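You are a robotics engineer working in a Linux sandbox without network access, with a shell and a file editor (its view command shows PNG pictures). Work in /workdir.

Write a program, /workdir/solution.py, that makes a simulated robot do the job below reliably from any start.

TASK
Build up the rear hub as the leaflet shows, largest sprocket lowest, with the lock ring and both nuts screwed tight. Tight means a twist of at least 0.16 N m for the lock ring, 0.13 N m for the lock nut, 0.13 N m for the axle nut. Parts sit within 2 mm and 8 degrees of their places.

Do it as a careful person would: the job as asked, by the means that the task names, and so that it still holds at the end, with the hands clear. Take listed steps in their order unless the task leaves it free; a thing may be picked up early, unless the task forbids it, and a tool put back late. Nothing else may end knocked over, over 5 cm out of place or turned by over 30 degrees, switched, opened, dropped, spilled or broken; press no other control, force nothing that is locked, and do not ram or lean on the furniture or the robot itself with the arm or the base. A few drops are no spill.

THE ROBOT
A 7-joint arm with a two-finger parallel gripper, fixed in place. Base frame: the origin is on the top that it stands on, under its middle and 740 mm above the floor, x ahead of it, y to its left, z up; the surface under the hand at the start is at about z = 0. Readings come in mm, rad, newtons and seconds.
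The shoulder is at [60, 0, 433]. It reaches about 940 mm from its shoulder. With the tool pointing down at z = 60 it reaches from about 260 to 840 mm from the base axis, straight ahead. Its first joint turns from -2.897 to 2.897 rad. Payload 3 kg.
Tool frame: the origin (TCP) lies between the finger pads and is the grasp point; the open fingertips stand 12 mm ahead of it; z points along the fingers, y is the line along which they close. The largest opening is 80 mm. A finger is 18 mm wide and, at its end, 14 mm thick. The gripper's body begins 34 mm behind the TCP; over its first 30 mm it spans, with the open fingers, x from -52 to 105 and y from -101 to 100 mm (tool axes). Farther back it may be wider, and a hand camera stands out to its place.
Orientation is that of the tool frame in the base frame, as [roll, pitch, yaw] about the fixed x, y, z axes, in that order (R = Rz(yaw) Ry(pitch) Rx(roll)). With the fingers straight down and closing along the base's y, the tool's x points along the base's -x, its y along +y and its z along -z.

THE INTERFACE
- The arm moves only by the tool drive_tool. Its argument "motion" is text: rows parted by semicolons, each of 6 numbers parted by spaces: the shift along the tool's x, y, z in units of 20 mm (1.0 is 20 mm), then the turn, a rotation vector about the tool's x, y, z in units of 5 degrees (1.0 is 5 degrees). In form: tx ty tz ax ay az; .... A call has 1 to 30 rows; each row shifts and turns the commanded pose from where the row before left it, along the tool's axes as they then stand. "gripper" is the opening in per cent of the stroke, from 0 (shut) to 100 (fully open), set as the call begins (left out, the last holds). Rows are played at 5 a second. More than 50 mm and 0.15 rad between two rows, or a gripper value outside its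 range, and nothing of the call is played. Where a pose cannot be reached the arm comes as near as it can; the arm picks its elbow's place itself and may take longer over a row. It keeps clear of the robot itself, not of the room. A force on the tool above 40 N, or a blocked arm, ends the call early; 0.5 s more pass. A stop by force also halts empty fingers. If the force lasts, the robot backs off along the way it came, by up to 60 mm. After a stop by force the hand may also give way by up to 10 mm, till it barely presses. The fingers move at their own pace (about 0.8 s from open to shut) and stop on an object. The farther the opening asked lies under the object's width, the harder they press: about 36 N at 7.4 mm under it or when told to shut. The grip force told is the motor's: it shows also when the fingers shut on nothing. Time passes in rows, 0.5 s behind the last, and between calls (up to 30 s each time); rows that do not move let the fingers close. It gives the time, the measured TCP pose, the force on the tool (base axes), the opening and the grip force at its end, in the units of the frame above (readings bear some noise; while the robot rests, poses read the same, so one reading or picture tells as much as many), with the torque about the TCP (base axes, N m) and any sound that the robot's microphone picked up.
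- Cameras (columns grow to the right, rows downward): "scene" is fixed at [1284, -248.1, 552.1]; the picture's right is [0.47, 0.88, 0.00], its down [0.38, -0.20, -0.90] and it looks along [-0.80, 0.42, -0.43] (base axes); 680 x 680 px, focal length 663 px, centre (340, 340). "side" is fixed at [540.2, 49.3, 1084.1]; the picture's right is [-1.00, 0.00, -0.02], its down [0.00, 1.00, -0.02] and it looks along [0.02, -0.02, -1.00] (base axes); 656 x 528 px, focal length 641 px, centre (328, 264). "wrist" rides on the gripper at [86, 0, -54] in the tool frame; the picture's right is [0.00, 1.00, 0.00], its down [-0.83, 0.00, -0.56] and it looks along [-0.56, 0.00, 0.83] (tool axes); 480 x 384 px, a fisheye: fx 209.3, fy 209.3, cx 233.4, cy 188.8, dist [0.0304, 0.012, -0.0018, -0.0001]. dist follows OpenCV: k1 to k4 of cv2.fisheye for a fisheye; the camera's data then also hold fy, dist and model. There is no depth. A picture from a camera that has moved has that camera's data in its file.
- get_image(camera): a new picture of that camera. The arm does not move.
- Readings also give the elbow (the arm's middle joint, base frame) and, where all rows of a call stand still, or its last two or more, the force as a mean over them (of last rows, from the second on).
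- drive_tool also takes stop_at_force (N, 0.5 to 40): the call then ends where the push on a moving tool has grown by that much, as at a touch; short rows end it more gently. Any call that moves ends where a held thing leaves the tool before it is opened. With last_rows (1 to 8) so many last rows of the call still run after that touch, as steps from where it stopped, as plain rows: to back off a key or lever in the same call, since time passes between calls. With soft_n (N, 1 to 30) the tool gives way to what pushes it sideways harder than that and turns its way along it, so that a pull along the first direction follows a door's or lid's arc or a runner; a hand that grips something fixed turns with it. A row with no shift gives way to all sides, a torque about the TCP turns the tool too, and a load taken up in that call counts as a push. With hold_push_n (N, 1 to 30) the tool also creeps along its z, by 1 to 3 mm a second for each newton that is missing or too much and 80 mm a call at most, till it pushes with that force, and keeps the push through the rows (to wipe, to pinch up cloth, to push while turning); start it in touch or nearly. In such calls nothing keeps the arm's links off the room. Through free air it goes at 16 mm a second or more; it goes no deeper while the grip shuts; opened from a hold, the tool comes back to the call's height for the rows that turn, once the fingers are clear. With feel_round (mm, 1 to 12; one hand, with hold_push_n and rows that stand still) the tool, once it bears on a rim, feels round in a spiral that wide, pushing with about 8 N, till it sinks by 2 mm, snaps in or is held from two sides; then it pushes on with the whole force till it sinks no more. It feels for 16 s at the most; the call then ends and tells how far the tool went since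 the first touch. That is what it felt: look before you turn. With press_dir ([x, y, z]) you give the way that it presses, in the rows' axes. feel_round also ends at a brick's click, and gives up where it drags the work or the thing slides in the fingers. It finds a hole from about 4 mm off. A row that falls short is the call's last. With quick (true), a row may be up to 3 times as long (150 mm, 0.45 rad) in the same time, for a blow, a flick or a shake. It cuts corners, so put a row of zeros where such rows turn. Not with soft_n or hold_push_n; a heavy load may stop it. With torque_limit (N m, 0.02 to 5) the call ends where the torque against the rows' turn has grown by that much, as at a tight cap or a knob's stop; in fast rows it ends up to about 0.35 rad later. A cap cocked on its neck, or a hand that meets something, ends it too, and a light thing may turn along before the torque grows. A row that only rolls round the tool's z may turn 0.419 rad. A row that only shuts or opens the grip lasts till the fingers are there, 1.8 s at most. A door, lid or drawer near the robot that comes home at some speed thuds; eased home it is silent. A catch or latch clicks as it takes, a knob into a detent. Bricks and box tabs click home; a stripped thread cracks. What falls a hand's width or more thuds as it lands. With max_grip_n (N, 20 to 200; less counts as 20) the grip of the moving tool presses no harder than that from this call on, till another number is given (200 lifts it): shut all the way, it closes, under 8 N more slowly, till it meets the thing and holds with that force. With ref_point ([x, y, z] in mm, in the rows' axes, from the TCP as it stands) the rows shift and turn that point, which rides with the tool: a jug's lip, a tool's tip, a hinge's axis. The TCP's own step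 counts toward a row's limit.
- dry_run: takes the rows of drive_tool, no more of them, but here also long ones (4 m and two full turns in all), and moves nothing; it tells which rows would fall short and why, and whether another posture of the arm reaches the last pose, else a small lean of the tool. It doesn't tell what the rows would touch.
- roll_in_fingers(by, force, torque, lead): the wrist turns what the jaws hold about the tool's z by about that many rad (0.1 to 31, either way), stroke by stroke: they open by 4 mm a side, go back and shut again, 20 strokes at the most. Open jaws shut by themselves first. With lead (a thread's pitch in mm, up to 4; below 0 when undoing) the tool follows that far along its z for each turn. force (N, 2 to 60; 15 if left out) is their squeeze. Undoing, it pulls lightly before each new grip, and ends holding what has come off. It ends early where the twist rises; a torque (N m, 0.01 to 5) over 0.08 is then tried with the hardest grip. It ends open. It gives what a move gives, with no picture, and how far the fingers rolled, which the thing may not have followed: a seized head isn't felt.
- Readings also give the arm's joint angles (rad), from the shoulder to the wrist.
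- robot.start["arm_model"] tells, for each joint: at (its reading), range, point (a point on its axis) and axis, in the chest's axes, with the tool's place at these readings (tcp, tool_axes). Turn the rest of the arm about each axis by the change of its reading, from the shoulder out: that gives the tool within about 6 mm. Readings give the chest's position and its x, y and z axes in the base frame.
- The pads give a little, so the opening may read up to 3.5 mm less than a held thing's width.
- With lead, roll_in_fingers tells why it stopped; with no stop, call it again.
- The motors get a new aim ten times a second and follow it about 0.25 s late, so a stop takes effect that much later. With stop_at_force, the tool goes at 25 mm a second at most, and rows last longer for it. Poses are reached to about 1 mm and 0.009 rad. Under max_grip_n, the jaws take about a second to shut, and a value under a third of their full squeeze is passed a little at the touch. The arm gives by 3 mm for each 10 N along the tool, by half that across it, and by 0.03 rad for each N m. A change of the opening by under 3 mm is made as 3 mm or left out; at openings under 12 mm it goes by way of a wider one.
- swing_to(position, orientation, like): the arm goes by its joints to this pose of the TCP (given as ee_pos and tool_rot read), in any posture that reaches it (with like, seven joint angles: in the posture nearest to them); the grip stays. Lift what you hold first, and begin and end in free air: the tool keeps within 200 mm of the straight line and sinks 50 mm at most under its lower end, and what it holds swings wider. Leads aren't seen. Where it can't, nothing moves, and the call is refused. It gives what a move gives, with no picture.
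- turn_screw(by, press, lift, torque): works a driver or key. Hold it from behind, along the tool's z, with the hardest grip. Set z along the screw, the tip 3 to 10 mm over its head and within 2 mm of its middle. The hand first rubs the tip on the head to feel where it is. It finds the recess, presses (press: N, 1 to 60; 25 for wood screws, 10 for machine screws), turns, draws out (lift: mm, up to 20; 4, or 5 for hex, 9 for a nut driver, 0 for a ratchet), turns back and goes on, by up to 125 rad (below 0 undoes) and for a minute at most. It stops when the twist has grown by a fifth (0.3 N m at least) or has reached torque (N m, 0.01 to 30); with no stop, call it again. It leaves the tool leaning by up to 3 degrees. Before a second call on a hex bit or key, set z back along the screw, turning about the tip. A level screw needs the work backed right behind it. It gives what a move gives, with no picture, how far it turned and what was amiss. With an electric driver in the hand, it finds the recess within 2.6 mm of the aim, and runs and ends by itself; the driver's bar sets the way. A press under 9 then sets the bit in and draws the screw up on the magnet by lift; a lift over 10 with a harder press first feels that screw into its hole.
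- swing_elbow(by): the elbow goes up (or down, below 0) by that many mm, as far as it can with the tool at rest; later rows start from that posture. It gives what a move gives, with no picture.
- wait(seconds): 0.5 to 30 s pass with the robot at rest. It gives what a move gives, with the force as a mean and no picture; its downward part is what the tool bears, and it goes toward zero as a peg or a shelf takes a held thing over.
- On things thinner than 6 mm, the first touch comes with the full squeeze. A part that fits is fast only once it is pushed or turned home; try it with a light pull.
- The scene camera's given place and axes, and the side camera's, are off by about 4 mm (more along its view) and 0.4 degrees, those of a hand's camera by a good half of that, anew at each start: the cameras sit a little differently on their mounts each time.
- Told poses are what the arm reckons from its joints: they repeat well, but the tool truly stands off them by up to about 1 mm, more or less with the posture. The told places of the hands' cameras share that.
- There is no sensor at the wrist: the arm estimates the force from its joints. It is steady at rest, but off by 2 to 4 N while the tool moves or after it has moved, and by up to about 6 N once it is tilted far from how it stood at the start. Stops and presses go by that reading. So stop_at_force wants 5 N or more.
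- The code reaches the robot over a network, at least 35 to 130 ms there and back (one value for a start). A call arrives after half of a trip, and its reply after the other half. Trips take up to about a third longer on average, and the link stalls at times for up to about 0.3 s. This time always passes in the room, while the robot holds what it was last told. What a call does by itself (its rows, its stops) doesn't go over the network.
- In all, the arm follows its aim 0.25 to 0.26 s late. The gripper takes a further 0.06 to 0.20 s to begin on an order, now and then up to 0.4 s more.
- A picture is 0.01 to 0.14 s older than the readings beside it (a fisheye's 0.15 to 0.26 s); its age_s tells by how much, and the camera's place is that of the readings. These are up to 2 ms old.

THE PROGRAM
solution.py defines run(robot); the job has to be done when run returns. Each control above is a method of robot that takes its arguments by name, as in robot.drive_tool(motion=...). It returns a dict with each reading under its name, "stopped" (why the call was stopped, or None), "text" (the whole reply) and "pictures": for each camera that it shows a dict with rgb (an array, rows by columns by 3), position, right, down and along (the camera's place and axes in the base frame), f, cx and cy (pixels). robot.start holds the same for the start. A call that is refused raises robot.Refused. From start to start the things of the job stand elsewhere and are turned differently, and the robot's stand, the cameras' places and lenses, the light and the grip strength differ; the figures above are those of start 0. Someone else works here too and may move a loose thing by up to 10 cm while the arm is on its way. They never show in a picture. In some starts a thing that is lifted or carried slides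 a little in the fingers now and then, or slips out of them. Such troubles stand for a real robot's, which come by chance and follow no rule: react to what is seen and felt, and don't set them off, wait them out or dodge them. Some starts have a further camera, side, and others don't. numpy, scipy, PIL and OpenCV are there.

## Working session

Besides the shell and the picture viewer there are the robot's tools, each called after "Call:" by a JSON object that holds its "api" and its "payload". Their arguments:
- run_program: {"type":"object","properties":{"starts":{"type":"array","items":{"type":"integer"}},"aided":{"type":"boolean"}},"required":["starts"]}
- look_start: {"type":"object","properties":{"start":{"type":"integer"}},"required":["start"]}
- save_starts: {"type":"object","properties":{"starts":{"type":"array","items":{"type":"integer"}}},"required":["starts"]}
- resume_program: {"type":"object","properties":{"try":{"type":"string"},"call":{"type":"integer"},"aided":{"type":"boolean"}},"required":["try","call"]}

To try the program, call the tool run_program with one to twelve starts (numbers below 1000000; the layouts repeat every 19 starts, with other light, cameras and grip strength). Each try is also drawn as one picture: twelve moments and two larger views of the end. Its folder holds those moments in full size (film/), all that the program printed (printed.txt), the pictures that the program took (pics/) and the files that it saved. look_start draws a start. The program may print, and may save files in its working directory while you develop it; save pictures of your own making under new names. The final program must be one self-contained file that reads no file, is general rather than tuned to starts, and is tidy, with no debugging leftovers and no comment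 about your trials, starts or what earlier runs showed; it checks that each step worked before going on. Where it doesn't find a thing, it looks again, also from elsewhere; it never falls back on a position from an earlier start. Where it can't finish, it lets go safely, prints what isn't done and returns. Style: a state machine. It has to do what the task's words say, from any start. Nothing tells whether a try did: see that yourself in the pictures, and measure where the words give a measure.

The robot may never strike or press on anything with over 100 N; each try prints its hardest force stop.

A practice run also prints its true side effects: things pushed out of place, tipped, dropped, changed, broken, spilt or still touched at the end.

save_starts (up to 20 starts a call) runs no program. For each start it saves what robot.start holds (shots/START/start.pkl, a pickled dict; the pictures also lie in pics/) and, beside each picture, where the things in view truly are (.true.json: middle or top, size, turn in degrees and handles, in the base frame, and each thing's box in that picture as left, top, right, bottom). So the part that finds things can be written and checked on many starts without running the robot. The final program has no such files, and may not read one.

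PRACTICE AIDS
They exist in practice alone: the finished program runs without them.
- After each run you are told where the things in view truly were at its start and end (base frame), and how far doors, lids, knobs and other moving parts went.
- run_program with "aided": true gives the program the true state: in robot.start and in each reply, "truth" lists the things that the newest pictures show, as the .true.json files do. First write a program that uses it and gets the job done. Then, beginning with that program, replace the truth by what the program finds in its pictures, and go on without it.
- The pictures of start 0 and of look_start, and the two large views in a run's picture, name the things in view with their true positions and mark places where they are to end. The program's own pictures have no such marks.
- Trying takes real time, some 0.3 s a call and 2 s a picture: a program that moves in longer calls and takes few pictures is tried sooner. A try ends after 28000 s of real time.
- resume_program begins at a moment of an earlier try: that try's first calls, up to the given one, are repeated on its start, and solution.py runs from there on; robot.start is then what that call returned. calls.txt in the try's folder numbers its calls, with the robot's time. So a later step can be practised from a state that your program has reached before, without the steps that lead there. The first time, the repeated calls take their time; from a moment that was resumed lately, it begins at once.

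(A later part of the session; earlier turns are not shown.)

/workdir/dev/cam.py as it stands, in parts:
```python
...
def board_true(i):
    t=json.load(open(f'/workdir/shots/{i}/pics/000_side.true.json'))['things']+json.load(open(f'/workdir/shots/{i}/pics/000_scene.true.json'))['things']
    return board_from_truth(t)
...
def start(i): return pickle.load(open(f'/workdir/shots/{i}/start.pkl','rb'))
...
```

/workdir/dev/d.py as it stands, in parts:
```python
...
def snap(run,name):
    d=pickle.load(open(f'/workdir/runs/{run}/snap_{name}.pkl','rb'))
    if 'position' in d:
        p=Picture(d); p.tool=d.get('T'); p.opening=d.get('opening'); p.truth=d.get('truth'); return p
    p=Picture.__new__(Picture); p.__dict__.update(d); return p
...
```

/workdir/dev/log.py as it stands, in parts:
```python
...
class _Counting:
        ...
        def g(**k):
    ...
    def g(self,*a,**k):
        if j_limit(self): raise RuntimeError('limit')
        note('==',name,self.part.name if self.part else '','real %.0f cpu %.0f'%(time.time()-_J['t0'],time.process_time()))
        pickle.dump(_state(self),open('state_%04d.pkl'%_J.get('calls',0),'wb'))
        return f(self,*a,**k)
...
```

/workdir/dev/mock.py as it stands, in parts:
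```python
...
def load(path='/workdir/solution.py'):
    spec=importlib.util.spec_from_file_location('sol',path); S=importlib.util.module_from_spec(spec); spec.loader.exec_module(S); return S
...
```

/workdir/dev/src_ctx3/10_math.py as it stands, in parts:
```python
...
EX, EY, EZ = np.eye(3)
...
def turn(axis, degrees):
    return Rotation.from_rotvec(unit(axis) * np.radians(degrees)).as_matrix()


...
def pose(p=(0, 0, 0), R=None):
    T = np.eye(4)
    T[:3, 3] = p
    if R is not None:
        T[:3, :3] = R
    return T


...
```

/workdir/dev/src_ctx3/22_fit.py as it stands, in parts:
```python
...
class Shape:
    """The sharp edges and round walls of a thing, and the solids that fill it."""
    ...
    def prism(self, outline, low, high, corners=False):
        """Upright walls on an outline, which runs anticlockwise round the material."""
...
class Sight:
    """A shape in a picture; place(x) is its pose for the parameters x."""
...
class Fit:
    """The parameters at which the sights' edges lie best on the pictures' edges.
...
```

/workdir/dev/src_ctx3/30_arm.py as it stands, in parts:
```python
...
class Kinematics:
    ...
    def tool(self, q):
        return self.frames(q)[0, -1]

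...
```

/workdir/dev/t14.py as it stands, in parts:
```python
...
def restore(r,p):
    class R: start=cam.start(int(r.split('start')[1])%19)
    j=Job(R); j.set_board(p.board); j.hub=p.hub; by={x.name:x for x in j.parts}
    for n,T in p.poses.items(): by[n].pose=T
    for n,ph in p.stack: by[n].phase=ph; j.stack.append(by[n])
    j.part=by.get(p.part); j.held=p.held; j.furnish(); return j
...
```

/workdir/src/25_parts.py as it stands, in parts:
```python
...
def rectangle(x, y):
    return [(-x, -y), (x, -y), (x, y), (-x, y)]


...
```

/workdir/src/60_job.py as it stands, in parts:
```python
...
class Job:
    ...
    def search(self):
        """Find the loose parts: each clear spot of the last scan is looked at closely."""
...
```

```bash
cd /workdir; cat dev/t36.py; cat dev/t31.py dev/t11.py dev/t14.py dev/t33.py; cat dev/d.py; cat dev/ed.py; cat dev/x3.py; nproc; free -g
```

```text
exec(open('/workdir/dev/t14.py').read().split("if __name__")[0])
sheet=Shape().prism(rectangle(211,149),-.1,.1)
L0=pose((241,161,0))@pose(R=turn(EX,60))@pose((0,154,0))
ims=[]
for r in sorted(glob.glob('/workdir/runs/018_*')):
    r=os.path.basename(r); ps=[snap(r,n) for n in range(1,13)]; B=ps[-1].board; j=restore(r,ps[-1])
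    ps=[p for p in ps[5:]]+[snap(r,n) for n in range(2,6)]
    s=pickle.load(open(sorted(glob.glob(f'/workdir/runs/{r}/state_*.pkl'))[-1],'rb'))
    for p in ps: p.T=p.tool@s['mount']
    best=None
    for y in (-20,0):
      for a in (-4,0,4):
        place=lambda x:B@pose((241+x[0],161+x[1],0),turn(EZ,x[2]))@pose((0,0,x[4]),turn(EX,60+x[3]))@pose((0,154,0))@np.diag([1+x[5],1+x[6],1,1])
        f=Fit([Sight(p,sheet,place,j.room.things['hub']) for p in ps],(8,8,2,2,2,.01,.02),x=(0,y,a,0,0,0,0),search=3000,most=300)
        if best is None or f.support>best.support: best=f
    print(r,int(r[9:])%19,best.x,'%.2f %.0f'%(best.score,best.support))
exec(open('/workdir/dev/t14.py').read().split("if __name__")[0])
import re
def at_state(r,call):
    s=pickle.load(open(f'/workdir/runs/{r}/state_{call:04d}.pkl','rb'))
    class R: start=cam.start(int(r.split('start')[1])%19)
    j=Job(R); by={p.name:p for p in j.parts}; a=j.arm
    j.set_board(s['board']); j.hub=s['hub']; j.held=s['held']; j.part=by.get(s['part']); j.stack=[by[n] for n in s['stack']]
    for n,(T,ph) in s['parts'].items(): by[n].pose=T; by[n].phase=ph
    a.mount=s['mount']; a.aim=a.T=s['aim']; a.load=s['load']; a.level=s['level']; a.q=s.get('q',a.q); j.furnish(); return j
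def pics_before(r,call,k=2):
    out=[]
    for l in open(f'/workdir/runs/{r}/log.txt'):
        m=re.search(r' c(\d+) +pic (\d+) wrist',l)
        if m and int(m.group(1))<=call: out.append(int(m.group(2)))
    return [snap(r,n) for n in out[-k:]]
if __name__=='__main__':
    ims=[]
    for r,c in (('018_start38',380),('018_start44',172),('018_start53',138),('018_start50',138)):
        j=at_state(r,c); P=j.part.pose
        if P is None: continue
        print(r,j.part.name,P[:3,3],apply(inverse(j.board),P[:3,3]),'axis',P[:3,2],'dist',np.linalg.norm(P[:3,3]-j.arm.kin.shoulder),j.arm.kin.shoulder)
        ims+=[zoom(p,P[:3,3],60,2.5,None,.6) for p in pics_before(r,c)]
    show(ims,4)
exec(open('/workdir/dev/d.py').read())
import cam
def job(i):
    class R: start=cam.start(i)
    j=Job(R); o,Rr=cam.board_true(i); j.set_board(pose(o,Rr)); return j
def why(j,poses):
    r=j.room; Q=r.kin.postures(poses[0],None,100)
    if not len(Q): return 'no IK'
    paths,ok=r.kin.follow(Q,poses); paths=paths[ok]
    if not len(paths): return 'no follow'
    flat=paths.reshape(-1,7); c=r.arm_clearance(flat).reshape(paths.shape[:2]).min(1); s=r.kin.slack(paths).min(1); n=r.kin.dexterity(flat).reshape(paths.shape[:2]).min(1)
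    i=np.argmax(np.minimum(c/35,1)+np.minimum(s/.35,1)+np.minimum(n/.2,1)); return 'c%.0f s%.2f n%.2f'%(c[i],s[i],n[i])
if __name__=='__main__':
  for i in (0,17,4,6,10,12):
    j=job(i); print(i,j.arm.kin.shoulder)
    for part in j.parts:
        if part.kind!='plate': continue
        out=[]
        for flip in (1,-1):
          for off in (-15,0,15):
            T=part.pose@face_grip(part,85+off,flip); out.append(why(j,[shifted(T,32*EZ),T,shifted(T,110*EZ)]))
        print('  ',part.name[:8],out); part.pose=None; j.furnish()
exec(open('/workdir/dev/d.py').read())
import cam
def note(*a): pass
def restore(r,p):
    class R: start=cam.start(int(r.split('start')[1])%19)
    j=Job(R); j.set_board(p.board); j.hub=p.hub; by={x.name:x for x in j.parts}
    for n,T in p.poses.items(): by[n].pose=T
    for n,ph in p.stack: by[n].phase=ph; j.stack.append(by[n])
    j.part=by.get(p.part); j.held=p.held; j.furnish(); return j
if __name__=='__main__':
  ims=[]
  for r in sorted(glob.glob('/workdir/runs/012_*')):
    r=os.path.basename(r)
    for n in range(2,60):
        try: p=snap(r,n)
        except: break
        if p.dist is None and p.held is not None and 'spacer' not in p.part and p.part[:2] in('sp','28','24','21'):
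            w=snap(r,n-1); j=restore(r,p); part=j.part; p.tool=w.tool
            P=w.tool@j.held; hub=j.hub
            right,down=p.T[:3,0],p.T[:3,1]
            def cam_(x): return pose(right*x[0]+down*x[1])
            s=[Sight(p,j.hub_shape,lambda x:cam_(x)@hub,j.blockers(p,'hub','board'))]
            s+=[Sight(p,q.shape,lambda x,q=q:cam_(x)@q.pose,j.blockers(p,q.name)) for q in j.stack if q.kind!='spacer']
            s+=[Sight(p,part.shape,lambda x:cam_(x)@P,j.blockers(p,part.name))]
            f0=Fit(s,(6,6),search=2000)
            s[-1]=Sight(p,part.shape,lambda x:cam_(x)@pose(w.tool[:3,0]*x[2]+w.tool[:3,2]*x[3]+EZ*x[5])@P@pose(R=turn(EZ,x[4])),j.blockers(p,part.name))
            f=Fit(s,(.7,.7,2,2,2 if part.teeth else .1,.3),x=np.r_[f0.x,0,0,0,0])
            print(r[4:],p.part[:2],f.x,f.error[2:5],'%.2f'%f.score,'view.z %.2f dist %.0f'%(unit((hub[:3,3]-p.eye)*(1,1,0))@w.tool[:3,2],np.linalg.norm(hub[:3,3]-p.eye)))
            if p.part[:2]=='24':
                pts=np.vstack([apply(q.place(f.x),q.samples(f.x,1500)[0]) for q in s]); ims+=[zoom(p,hub[:3,3]+130*EZ,60,2.5,None,.7),zoom(p,hub[:3,3]+130*EZ,60,2.5,pts,.7)]
  show(ims[::2]+ims[1::2],5)
exec(open('/workdir/dev/t14.py').read().split("if __name__")[0])
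import json
L={}
for d in sorted(glob.glob('/workdir/runs/01[5-9]_*')):
    n=int(d.split('start')[1])%19
    for f in sorted(glob.glob(d+'/state_*.pkl')):
        s=pickle.load(open(f,'rb'))
        if s['board'] is None: continue
        for name in ('lock ring','dust seal','axle sleeve','lock nut','axle nut'):
            T=s['parts'][name][0]
            if T is not None and name not in s['stack'] and T[2,3]<40: L.setdefault(n,{}).setdefault(name,inverse(s['board'])@T)
pickle.dump(L,open('/workdir/v/loose.pkl','wb'))
for n in range(19):
    o,R=cam.board_true(n); st=cam.start(n)
    print(n,'hub',o[:2].astype(int),'yaw %d'%round(bearing(R[:,0])),'|',' '.join('%s(%d,%d,t%d)'%(k.split()[0][0]+k.split()[1][:2],T[0,3],T[1,3],angle_between(T[:3,2],EZ)) for k,T in L.get(n,{}).items()))
import sys,os,glob,pickle,cv2,numpy as np
sys.path.insert(0,'/workdir/dev')
from mont import mont
np.set_printoptions(precision=2,suppress=True,linewidth=200)
for f in sorted(glob.glob('/workdir/src/*.py')): exec(compile(open(f).read(),f,'exec'))
def snap(run,name):
    d=pickle.load(open(f'/workdir/runs/{run}/snap_{name}.pkl','rb'))
    if 'position' in d:
        p=Picture(d); p.tool=d.get('T'); p.opening=d.get('opening'); p.truth=d.get('truth'); return p
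    p=Picture.__new__(Picture); p.__dict__.update(d); return p
def rect(pic,T,w,h,res):
    u=(np.arange(int(w*res))+.5)/res-w/2; v=h/2-(np.arange(int(h*res))+.5)/res
    P=apply(T,np.stack(np.broadcast_arrays(u[None,:],v[:,None],0.),-1))
    uv=pic.project(P).astype(np.float32)
    return cv2.remap(pic.rgb,uv[...,0],uv[...,1],cv2.INTER_CUBIC)
def gam(x,g=.6): return (255*(x/255.)**g).astype(np.uint8)
def grid(im,w,h,res,st=10,o=(0,0)):
    im=im.copy()
    for y in np.arange(np.ceil((o[1]-h/2)/st)*st,o[1]+h/2,st):
        r=int((h/2-(y-o[1]))*res); im[r:r+1,::4]=(0,255,255); cv2.putText(im,'%g'%y,(0,r),0,.4,(255,255,0))
    for x in np.arange(np.ceil((o[0]-w/2)/st)*st,o[0]+w/2,st):
        c=int((x-o[0]+w/2)*res); im[::4,c:c+1]=(0,255,255); cv2.putText(im,'%g'%x,(c,10),0,.4,(255,255,0))
    return im
def zoom(pic,P,half,k,pts=None,g=1):
    c=pic.project(P); M=np.array([[k,0,k*half-k*c[0]],[0,k,k*half-k*c[1]]],float)
    im=gam(cv2.warpAffine(pic.rgb,M,(int(2*half*k),)*2,flags=cv2.INTER_CUBIC),g)
    if pts is not None and len(pts):
        for u in np.round((pic.project(pts)-c+half)*k).astype(int).reshape(-1,2):
            if 0<=u[0]<im.shape[1] and 0<=u[1]<im.shape[0]: im[u[1],u[0]]=(0,255,0)
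    return im
def show(ims,cols=4,scale=1,labels=None): mont(ims,'/workdir/v/m.png',cols,scale,labels)
if os.path.exists('/workdir/v/m.png'): os.remove('/workdir/v/m.png')
def overlay(fit,half=None,size=400,g=.7,which=None):
    out=[]
    for s in fit.sights if which is None else [fit.sights[i] for i in which]:
        pts,pix,n,o=s.samples(fit.x,1500)
        if not len(pix): out.append(np.zeros((size,size,3),np.uint8)); continue
        c=(pix.min(0)+pix.max(0))/2; h=half or (pix.max(0)-pix.min(0)).max()/2+6; k=size/2/h
        im=gam(cv2.warpAffine(s.picture.rgb,np.array([[k,0,k*h-k*c[0]],[0,k,k*h-k*c[1]]],float),(size,size),flags=cv2.INTER_CUBIC),g)
        off,st=s.picture.edges_across(pix,n,3); near=(st*np.exp(-.5*(off/.7)**2)).max(1)
        for u,w in zip(np.round((pix-c+h)*k).astype(int),near):
            if 0<=u[0]<size and 0<=u[1]<size: im[u[1],u[0]]=(0,255,0) if w>.35 else (255,0,255)
        out.append(im)
    return out
def step6(x): return pose(x[:3],rotmat(np.radians(x[3:6])))
def scale(r,z=1,y=None): return np.diag([r,r if y is None else y,z,1.])
def rectangle(x,y): return [(-x,-y),(x,-y),(x,y),(-x,y)]
def pics14():
    x=pickle.load(open('/workdir/v/cal14.pkl','rb')); out={}
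    for run in ('010_start14','004_start14'):
        for f in sorted(glob.glob(f'/workdir/runs/{run}/snap_*.pkl')):
            n=os.path.basename(f)[5:-4]; p=snap(run,n)
            if p.dist is None: continue
            p.T=p.T@step6(x[:6]); p.opening=p.opening or 80; out[n]=p
    return out,pose((520+x[6],75+x[7],0))
def fitview(run,nums,which=-1,half=None,size=400,g=.7,centre=None):
    """overlay of logged fits (same picture) """
    sets=[pickle.load(open(f'/workdir/runs/{run}/fit_{n:04d}.pkl','rb'))[which] for n in nums]
    pic=snap(run,sets[0][0]); pix=np.vstack([s[1][0] for s in sets]); n=np.vstack([s[1][1] for s in sets])
    p0=sets[0][1][0]
    c=(p0.min(0)+p0.max(0))/2 if centre is None else np.array(centre,float); h=half or (p0.max(0)-p0.min(0)).max()/2+6; k=size/2/h
    im=gam(cv2.warpAffine(pic.rgb,np.array([[k,0,k*h-k*c[0]],[0,k,k*h-k*c[1]]],float),(size,size),flags=cv2.INTER_CUBIC),g)
    off,st=pic.edges_across(pix,n,3); near=(st*np.exp(-.5*(off/.7)**2)).max(1)
    for u,w in zip(np.round((pix-c+h)*k).astype(int),near):
        if 0<=u[0]<size and 0<=u[1]<size: cv2.circle(im,tuple(map(int,u)),size//500,(0,255,0) if w>.35 else (255,0,255),-1)
    return im
def sub(f,a,b):
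    f='/workdir/'+f; s=open(f).read(); assert a in s,(f,a); open(f,'w').write(s.replace(a,b,1))
def cut(f,a,b,new):
    f='/workdir/'+f; s=open(f).read(); i=s.index(a); k=s.index(b,i); open(f,'w').write(s[:i]+new+s[k:])
_old_kit=kit
def kit():
    parts=_old_kit()
    for p in parts[:14]: p.skip=True
    return parts
2
               total        used        free      shared  buff/cache   available
Mem:               3           0           3           0           0           3
Swap:              0           0           0
```

View /workdir/start0/pics/000_scene.png

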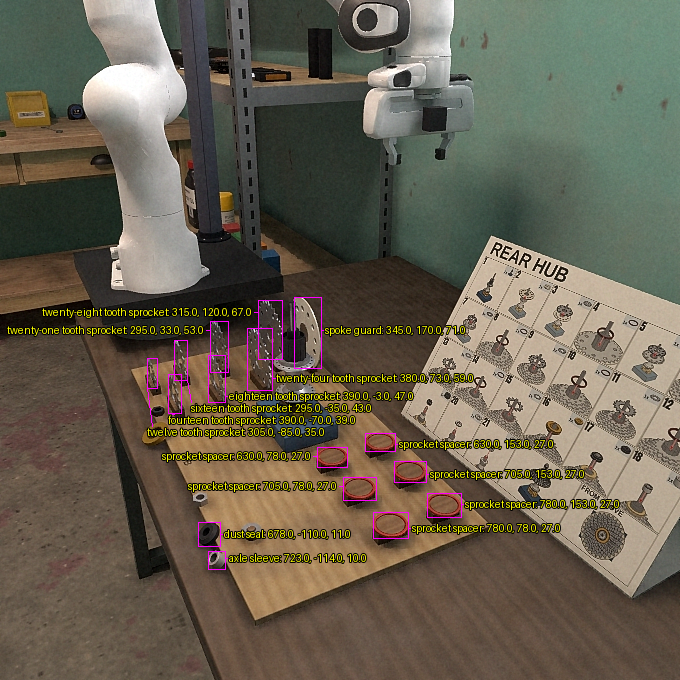

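```bash
cd /workdir; cat > dev/t37.py <<'E'
exec(open('/workdir/dev/t14.py').read().split("if __name__")[0])
import time
sheet=Shape().prism(rectangle(211,149),-.1,.1)
for r in sorted(glob.glob('/workdir/runs/018_*')):
    r=os.path.basename(r); ps=[snap(r,n) for n in range(1,13)]; B=ps[-1].board; j=restore(r,ps[-1])
    s=pickle.load(open(sorted(glob.glob(f'/workdir/runs/{r}/state_*.pkl'))[-1],'rb'))
    for p in ps: p.T=p.tool@s['mount']
    place=lambda x:B@pose((243+x[0],159+x[1],0),turn(EZ,3+x[2]))@pose(R=turn(EX,59.4+x[3]))@pose((0,154,0))
    out=[]
    for use in (ps[:5],ps):
        t=time.time(); fits=[Fit([Sight(p,sheet,place,j.room.things['hub']) for p in use],(8,6,1.5,.7),x=(0,y,a,0),search=2000,most=200) for y in (-15,0,15) for a in (-3,0,3)]
        fits.sort(key=lambda f:-f.score); f=fits[0]
        out.append('%s %.2f %.0f next %s t%.1f'%(f.x,f.score,f.support,np.array([g.score for g in fits[1:] if np.abs(g.x-f.x).max()>3][:1]),time.time()-t))
    print(r[9:],int(r[9:])%19,' | '.join(out))
E
python dev/t37.py
```

```text
38 0 [ 0.54 10.23 -0.17 -0.41] 0.79 464 next [0.41] t1.5 | [ 0.55 10.33 -0.16 -0.39] 0.79 500 next [0.48] t2.2
40 2 [-10.22   7.98  -6.47  -0.16] 0.81 487 next [0.3] t1.5 | [-10.25   8.14  -6.5   -0.07] 0.79 551 next [0.31] t2.4
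41 3 [ 9.43  4.06 -0.95  0.74] 0.81 496 next [0.36] t1.4 | [ 9.56  4.61 -0.86  0.77] 0.75 1034 next [0.2] t2.8
43 5 [-0.05  5.31  4.31  0.3 ] 0.79 481 next [0.51] t1.5 | [-0.15  4.48  3.96  0.37] 0.71 776 next [0.55] t2.6
44 6 [-5.52  1.88 -3.81  0.37] 0.87 493 next [0.59] t1.5 | [-5.45  2.6  -3.65  0.36] 0.83 1046 next [0.5] t2.7
45 7 [ 3.32  9.18 -2.74  0.23] 0.81 369 next [0.47] t1.4 | [ 3.34  8.71 -2.88 -0.06] 0.83 958 next [0.16] t2.8
47 9 [-1.1   6.74 -2.6  -0.51] 0.82 486 next [0.33] t1.4 | [-1.1   6.78 -2.61 -0.5 ] 0.82 518 next [0.51] t2.2
48 10 [  0.34 -16.47  -0.36   0.06] 0.75 532 next [0.47] t1.4 | [ -0.57 -15.9   -0.31   0.69] 0.72 985 next [0.32] t2.6
50 12 [-1.74  8.53  2.28  1.19] 0.88 571 next [] t1.4 | [-1.76  9.01  2.37  1.11] 0.82 1035 next [] t2.7
53 15 [-1.59  0.67 -3.04 -0.65] 0.83 498 next [0.3] t1.5 | [-1.46  2.42 -2.82 -0.04] 0.76 759 next [0.42] t2.4
54 16 [11.96 19.11  0.45  0.32] 0.85 343 next [0.47] t1.4 | [11.82 18.42  0.21  0.22] 0.88 727 next [0.38] t2.7
56 18 [ 2.88 -2.78 -0.42  0.11] 0.81 494 next [0.52] t1.9 | [ 2.87 -2.77 -0.42  0.11] 0.81 494 next [0.52] t2.4
```

```bash
cd /workdir; grep -l "left the tool" runs/*/log.txt | while read f; do echo $f; grep -B3 "left the tool" $f | grep -v "pic " | cut -c1-170 | tail -4; done; ls runs | sed 's/_start.*//' | uniq -c; ls runs/013_start1 | grep -v "^fit\|^snap\|^state" 
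```

```text
runs/012_start4/log.txt
    ~~~~~~~~^^^^^^^^^^^^^^^^^^^^^^^^^^^^^^^^^^^^^^^^^^^^^^^^^^^^^^^^^^^^^^^^^^^^^^^^^^^^
  File "solution.py", line 851, in move
    raise Trouble('the arm was stopped: ' + self.reply['stopped'])
<run_path>.Trouble: the arm was stopped: stopped in row 4: the held thing left the tool; the commanded pose is now the measured one
runs/017_start20/log.txt
 288.8 c97 dust seal x[ 0.18 -0.08 -0.32  0.   -0.    0.  ] err[0.09 0.09 0.13 0.01 0.01 0.01] score 0.60 sup 154  #48
 291.3 c99 settle [ 0.28 -0.13  0.66] 0.26 
 291.3 c100     drive_tool stopped in row 2: the held thing left the tool; the commanded pose is now the measured one []  
runs/018_start38/log.txt
 369.8 c137 dust seal x[-0.04 -0.06  0.02  0.   -0.    0.  ] err[0.1  0.08 0.13 0.01 0.01 0.01] score 0.65 sup 167  #46
 372.6 c139 settle [-0.03 -0.08 -0.23] 0.16 
 372.6 c140     drive_tool stopped in row 3: the held thing left the tool; the commanded pose is now the measured one []  
runs/018_start41/log.txt
 353.0 c122 settle [-0.36 -0.37  0.86] 0.31 
 354.8 c123 settle [ 0.34  0.43 -0.64] 0.27 
 356.6 c124 settle [ 0.04 -0.67  0.06] 0.50 
 356.6 c125     drive_tool stopped in row 3: the held thing left the tool; the commanded pose is now the measured one []  
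runs/018_start48/log.txt
 337.1 c113 settle [-0.29 -0.34  0.05] 0.32 
 338.9 c114 settle [0.21 0.46 0.15] 0.46 
 340.7 c115 settle [ 0.11 -0.04 -0.05] 0.32 
 340.7 c116     drive_tool stopped in row 3: the held thing left the tool; the commanded pose is now the measured one []  
runs/018_start54/log.txt
 363.7 c121 dust seal x[-0.21  0.01 -0.14  0.06 -1.57  0.  ] err[0.1  0.08 0.12 0.63 0.71 0.01] score 0.55 sup 195  #48
 366.4 c123 settle [-0.07  0.33  0.37] 0.09 
 366.4 c124     drive_tool stopped in row 3: the held thing left the tool; the commanded pose is now the measured one []  
      1 003
      1 004
      1 005
      1 006
      1 007
      4 008
      4 009
      1 010
      4 011
      5 012
      6 013
      1 014
     12 015
      4 016
      3 017
     12 018
      1 019
calls.txt
film
film.png
log.txt
pics
printed.txt
solution.py
```

```bash
cd /workdir; for d in runs/01[2-4]_*; do echo "$d $(grep -c '== next_part' $d/log.txt) $(grep '== ' $d/log.txt | tail -1 | cut -c1-60) | $(grep -i 'Trouble\|Error' $d/log.txt | tail -1 | cut -c1-110)"; done; du -sh runs; df -h /workdir | tail -1
```

```text
runs/012_start0 6  336.8 c289 == check_seat 21 tooth sprocket real 511 cpu 30  | <run_path>.Trouble: the 21 tooth sprocket is not on the hub
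runs/012_start10 7  370.4 c304 == thread_ring spacer 3 real 569 cpu 35  | <run_path>.Trouble: the hub is not where it was
runs/012_start17 5  234.1 c190 == thread_ring spacer 2 real 350 cpu 30  | <run_path>.Trouble: the hub is not where it was
runs/012_start4 8  425.0 c358 == take_cog 18 tooth sprocket real 738 cpu 39  | <run_path>.Trouble: the arm was stopped: stopped in row 4: the held thing left the tool; the commanded pose is
runs/012_start6 10  532.4 c411 == thread_ring 16 tooth sprocket real 853 cpu 55 | <run_path>.Trouble: the 16 tooth sprocket does not go on
runs/013_start1 15  622.8 c449 == next_part 12 tooth sprocket real 1277 cpu 75  | 
runs/013_start11 9  548.6 c342 == thread_ring spacer 4 real 1227 cpu 60  | <run_path>.Trouble: the spacer 4 does not go on
runs/013_start14 15  638.8 c440 == next_part 12 tooth sprocket real 1453 cpu 73  | 
runs/013_start17 8  380.1 c258 == thread_ring 18 tooth sprocket real 777 cpu 46 | <run_path>.Trouble: the 18 tooth sprocket does not go on
runs/013_start4 6  303.2 c204 == thread_plate 21 tooth sprocket real 608 cpu 3 | <run_path>.Trouble: the 21 tooth sprocket does not go on
runs/013_start6 8  415.9 c271 == thread_ring 18 tooth sprocket real 752 cpu 53 | <run_path>.Trouble: the 18 tooth sprocket is not in the hand
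runs/014_start0 0  | 
2.4G	runs
/dev/vda        252G  4.3G   77G   6% /
```

```bash
cd /workdir; python dev/t33.py; cat dev/cam.py | head -40; python - <<'E'
import sys,json,glob,numpy as np
sys.path.insert(0,'dev'); import cam
for i in range(19):
    st=cam.start(i); sh=np.array(st['arm_model']['point'][0])+st['chest position']
    out={}
    for f in glob.glob(f'shots/{i}/pics/*.true.json'):
        d=json.load(open(f)); d=d if isinstance(d,list) else d.get('things',d)
        for t in d:
            if 'seal' in t['name'] or 'sleeve' in t['name']: out[t['name']]=(t['centre'],t.get('tilt'))
    o,R=cam.board_true(i)
    print(i,sh.round(),[(k[-6:],((np.array(v[0])-o)@R)[:2].round().tolist(),v[1],int(np.linalg.norm(np.array(v[0])-sh))) for k,v in out.items()])
E
```

```text
0 hub [520  75] yaw 0 | anu(98,-174,t0) lri(-74,-190,t25) dse(158,-183,t32) asl(202,-187,t38) lnu(54,-28,t66)
1 hub [520  75] yaw 0 | asl(255,-74,t0) dse(167,-60,t0) lnu(38,-151,t0) anu(255,109,t0) lri(121,-144,t0)
2 hub [520  75] yaw 0 | anu(185,-30,t0) lri(26,-175,t0) dse(231,-189,t22) asl(228,20,t0) lnu(-47,-170,t0)
3 hub [520  75] yaw 0 | anu(333,76,t0) asl(7,-162,t0) lri(91,-190,t24) dse(154,-193,t0) lnu(159,-23,t0)
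4 hub [ 321 -427] yaw 135 | 
5 hub [ 286 -462] yaw 135 | asl(-9,-190,t0) lri(176,-190,t24) anu(90,-122,t0) dse(185,-74,t0) lnu(87,-189,t0)
6 hub [ 480 -125] yaw -180 | anu(229,-194,t0) dse(77,-166,t0) lri(-19,-147,t0) asl(311,106,t88)
7 hub [ 321 -427] yaw 135 | asl(-62,-154,t0) lri(35,-133,t0) anu(129,-187,t39) dse(330,26,t0) lnu(130,-187,t37)
8 hub [ 357 -392] yaw 135 | 
9 hub [520  75] yaw 0 | anu(223,-118,t0) lnu(-67,-141,t0) lri(102,-53,t0) asl(278,-177,t0) dse(30,-185,t27)
10 hub [463 286] yaw -135 | anu(333,73,t0) asl(122,-154,t0) lnu(86,-74,t0) dse(167,-60,t0) lri(-5,-144,t0)
11 hub [463 286] yaw -135 | 
12 hub [530 -25] yaw -180 | asl(339,-137,t0) dse(89,-94,t0) anu(33,-191,t0) lri(-46,-145,t0) lnu(-160,-179,t0)
13 hub [ 286 -462] yaw 135 | anu(113,-137,t0) lri(185,-45,t0) dse(24,-175,t0) asl(70,-194,t87) lnu(336,77,t0)
14 hub [520  75] yaw 0 | 
15 hub [520  75] yaw 0 | anu(208,32,t0) lri(-34,-171,t0) dse(342,115,t0) asl(-279,-157,t46)
16 hub [ 286 -463] yaw 135 | lri(147,-69,t0) asl(330,9,t0) dse(2,-184,t29) anu(289,30,t0) lnu(239,-177,t0)
17 hub [125 520] yaw 90 | 
18 hub [520  75] yaw 0 | anu(225,-21,t0) lri(114,-165,t0) dse(5,-165,t0) asl(288,40,t0) lnu(246,-193,t0)
import numpy as np, cv2, pickle
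def proj(pic,P):
    P=np.asarray(P,float); Rc=np.column_stack([pic['right'],pic['down'],pic['along']])
    X=(P-pic['position'])@Rc
    if 'dist' in pic and pic.get('model')=='fisheye':
        r=np.hypot(X[...,0],X[...,1])+1e-9; th=np.arctan2(r,X[...,2]); k=pic['dist']; t2=th*th
        td=th*(1+t2*(k[0]+t2*(k[1]+t2*(k[2]+t2*k[3]))))
        return np.stack([pic['cx']+pic['f']*td*X[...,0]/r,pic['cy']+pic['fy']*td*X[...,1]/r],-1)
    return np.stack([pic['cx']+pic['f']*X[...,0]/X[...,2],pic['cy']+pic['f']*X[...,1]/X[...,2]],-1)
def plane(pic,o,ex,ey,w,h,res):
    """picture of the plane through o; ex to the right, ey up; w x h mm, res px/mm"""
    u=(np.arange(int(w*res))+.5)/res-w/2; v=h/2-(np.arange(int(h*res))+.5)/res
    P=np.array(o,float)+u[None,:,None]*np.array(ex,float)+v[:,None,None]*np.array(ey,float)
    uv=proj(pic,P).astype(np.float32)
    return cv2.remap(pic['rgb'],uv[...,0],uv[...,1],cv2.INTER_CUBIC)
def grid(im,w,h,res,st=10,o=(0,0)):
    im=im.copy()
    for y in np.arange(np.ceil((o[1]-h/2)/st)*st,o[1]+h/2,st):
        r=int((h/2-(y-o[1]))*res); im[r:r+1,::4]=(0,255,255); cv2.putText(im,'%g'%y,(0,r),0,.4,(255,255,0))
    for x in np.arange(np.ceil((o[0]-w/2)/st)*st,o[0]+w/2,st):
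        c=int((x-o[0]+w/2)*res); im[::4,c:c+1]=(0,255,255); cv2.putText(im,'%g'%x,(c,10),0,.4,(255,255,0))
    return im
def gam(x,g=.6): return (255*(x/255.)**g).astype(np.uint8)
def L(run,n): return pickle.load(open(f'/workdir/runs/{run}/snap_{n}.pkl','rb'))
import json,os
def board_true(i):
    t=json.load(open(f'/workdir/shots/{i}/pics/000_side.true.json'))['things']+json.load(open(f'/workdir/shots/{i}/pics/000_scene.true.json'))['things']
    return board_from_truth(t)
REF={'spoke guard':(-175,95),'twenty-eight tooth sprocket':(-205,45),'twenty-four tooth sprocket':(-140,-2),'twenty-one tooth sprocket':(-225,-42),'eighteen tooth sprocket':(-130,-78),'sixteen tooth sprocket':(-225,-110),'fourteen tooth sprocket':(-130,-145),'twelve tooth sprocket':(-215,-160)}
def board_from_truth(t):
    s=[x for x in t if x['name'] in REF and x['tilt']==90]
    a=np.radians(s[0]['yaw']); R=np.array([[np.cos(a),-np.sin(a),0],[np.sin(a),np.cos(a),0],[0,0,1]])
    o=np.mean([np.array(x['centre'][:2])-R[:2,:2]@REF[x['name']] for x in s],0)
    return np.r_[o,0],R
def start(i): return pickle.load(open(f'/workdir/shots/{i}/start.pkl','rb'))
IDS=sorted(int(x) for x in os.listdir('/workdir/shots'))
0 [ 60.   0. 433.] [('t seal', [158.0, -185.0], 33, 756), ('sleeve', [203.0, -189.0], 39, 794)]
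1 [ 60.   0. 433.] [('t seal', [168.0, -60.0], 0, 755), ('sleeve', [255.0, -75.0], 0, 828)]
2 [ 60.  -0. 433.] [('t seal', [230.0, -190.0], 23, 817), ('sleeve', [228.0, 20.0], 0, 810)]
3 [ 60.   0. 433.] [('t seal', [154.0, -194.0], 0, 758), ('sleeve', [7.0, -163.0], 0, 632)]
4 [ 60.   0. 433.] [('t seal', [27.0, -183.0], 37, 627), ('sleeve', [295.0, 105.0], 0, 510)]
5 [ 60.   0. 433.] [('t seal', [185.0, -75.0], 0, 525), ('sleeve', [-11.0, -191.0], 0, 656)]
6 [ 60.   0. 433.] [('t seal', [77.0, -167.0], 0, 543), ('sleeve', [312.0, 105.0], 90, 495)]
7 [ 60.  -0. 433.] [('t seal', [330.0, 26.0], 0, 479), ('sleeve', [-63.0, -155.0], 0, 692)]
8 [ 60.   0. 433.] [('t seal', [114.0, -183.0], 36, 575), ('sleeve', [53.0, -186.0], 90, 618)]
9 [ 60.   0. 433.] [('t seal', [30.0, -186.0], 28, 656), ('sleeve', [278.0, -178.0], 0, 854)]
10 [ 60.  -0. 433.] [('t seal', [167.0, -61.0], 0, 528), ('sleeve', [122.0, -156.0], 0, 560)]
11 [ 60.   0. 433.] [('t seal', [133.0, -57.0], 0, 550), ('sleeve', [-26.0, -133.0], 0, 664)]
12 [ 60.  -0. 433.] [('t seal', [89.0, -95.0], 0, 571), ('sleeve', [339.0, -138.0], 0, 460)]
13 [ 60.   0. 433.] [('t seal', [25.0, -176.0], 0, 624), ('sleeve', [71.0, -195.0], 90, 595)]
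14 [ 60.   0. 433.] [('t seal', [185.0, -75.0], 0, 769), ('sleeve', [213.0, -35.0], 0, 793)]
15 [ 60.   0. 433.] [('t seal', [343.0, 114.0], 0, 929), ('sleeve', [177.0, -27.0], 0, 763)]
16 [ 60.   0. 433.] [('t seal', [3.0, -186.0], 30, 643), ('sleeve', [331.0, 11.0], 0, 488)]
17 [ 60.  -0. 433.] [('t seal', [185.0, -75.0], 0, 832), ('sleeve', [36.0, -144.0], 0, 726)]
18 [ 60.   0. 433.] [('t seal', [4.0, -166.0], 0, 632), ('sleeve', [289.0, 39.0], 0, 865)]
```

```bash
cd /workdir; grep -h " shade " runs/01[5-8]_*/log.txt | awk '{print $4}' | sort -n | tr '\n' ' '; echo; python - <<'E'
import re,glob
for f in sorted(glob.glob('runs/018_*/log.txt')):
    L=open(f).read().split('\n'); out=[]
    for i,l in enumerate(L):
        m=re.search(r'FOUND (.*) ([\d.]+) ',l)
        if m:
            sup=[re.search(r'score ([\d.]+) sup (\d+)',x).groups() for x in L[max(0,i-10):i] if ' sup ' in x and 'score '+m.group(2) in x]
            out.append('%s %s/%s'%(m.group(1)[:1]+m.group(1).split()[1][:2],m.group(2),sup[0][1] if sup else '?'))
    print(f[9:16],' '.join(out))
E
```

```text
0.16 0.17 0.18 0.19 0.19 0.19 0.19 0.22 0.22 0.25 0.25 0.27 0.29 0.36 0.42 0.46 0.55 0.58 0.58 0.59 0.62 0.65 0.65 0.65 0.67 0.67 0.67 0.68 0.69 0.72 0.77 0.78 0.80 0.83 0.86 0.86 1.34 3.61 
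start38 anu 0.77/134 lri 0.68/287 dse 0.65/183 asl 0.66/103 lnu 0.68/47 asl 0.59/40 anu 0.49/96 anu 0.72/130
start40 anu 0.70/98 lri 0.81/329 dse 0.60/195 asl 0.70/115 lnu 0.68/118
start41 anu 0.50/98 asl 0.69/111 lri 0.64/271 dse 0.64/192 lnu 0.61/92
start43 anu 0.72/122 dse 0.59/155 asl 0.56/115 lri 0.64/274 lnu 0.60/137
start44 anu 0.66/158 dse 0.67/171 lri 0.83/317 asl 0.57/89 asl 0.45/55 asl 0.60/94 asl 0.60/93 asl 0.48/57 asl 0.60/48 asl 0.61/80
start45 asl 0.74/118 lri 0.78/300 anu 0.52/109 anu 0.51/107 dse 0.63/195 lnu 0.52/120
start47 anu 0.75/123 lnu 0.71/116 lri 0.70/270 asl 0.77/140 dse 0.54/169
start48 anu 0.69/155 asl 0.79/125 lnu 0.63/102 dse 0.67/171 lri 0.79/304
start50 asl 0.65/101 dse 0.61/160 anu 0.62/155 lri 0.79/305 lnu 0.68/122
start53 anu 0.74/112 lri 0.75/292 dse 0.69/190 dse 0.73/200 asl 0.50/86 asl 0.75/107 dse 0.69/196 dse 0.72/198 dse 0.54/155
start54 lri 0.81/310 asl 0.72/160 dse 0.65/186 anu 0.80/134 lnu 0.74/143
start56 anu 0.69/116 lri 0.66/254 dse 0.57/149 asl 0.68/112 lnu 0.64/147
```

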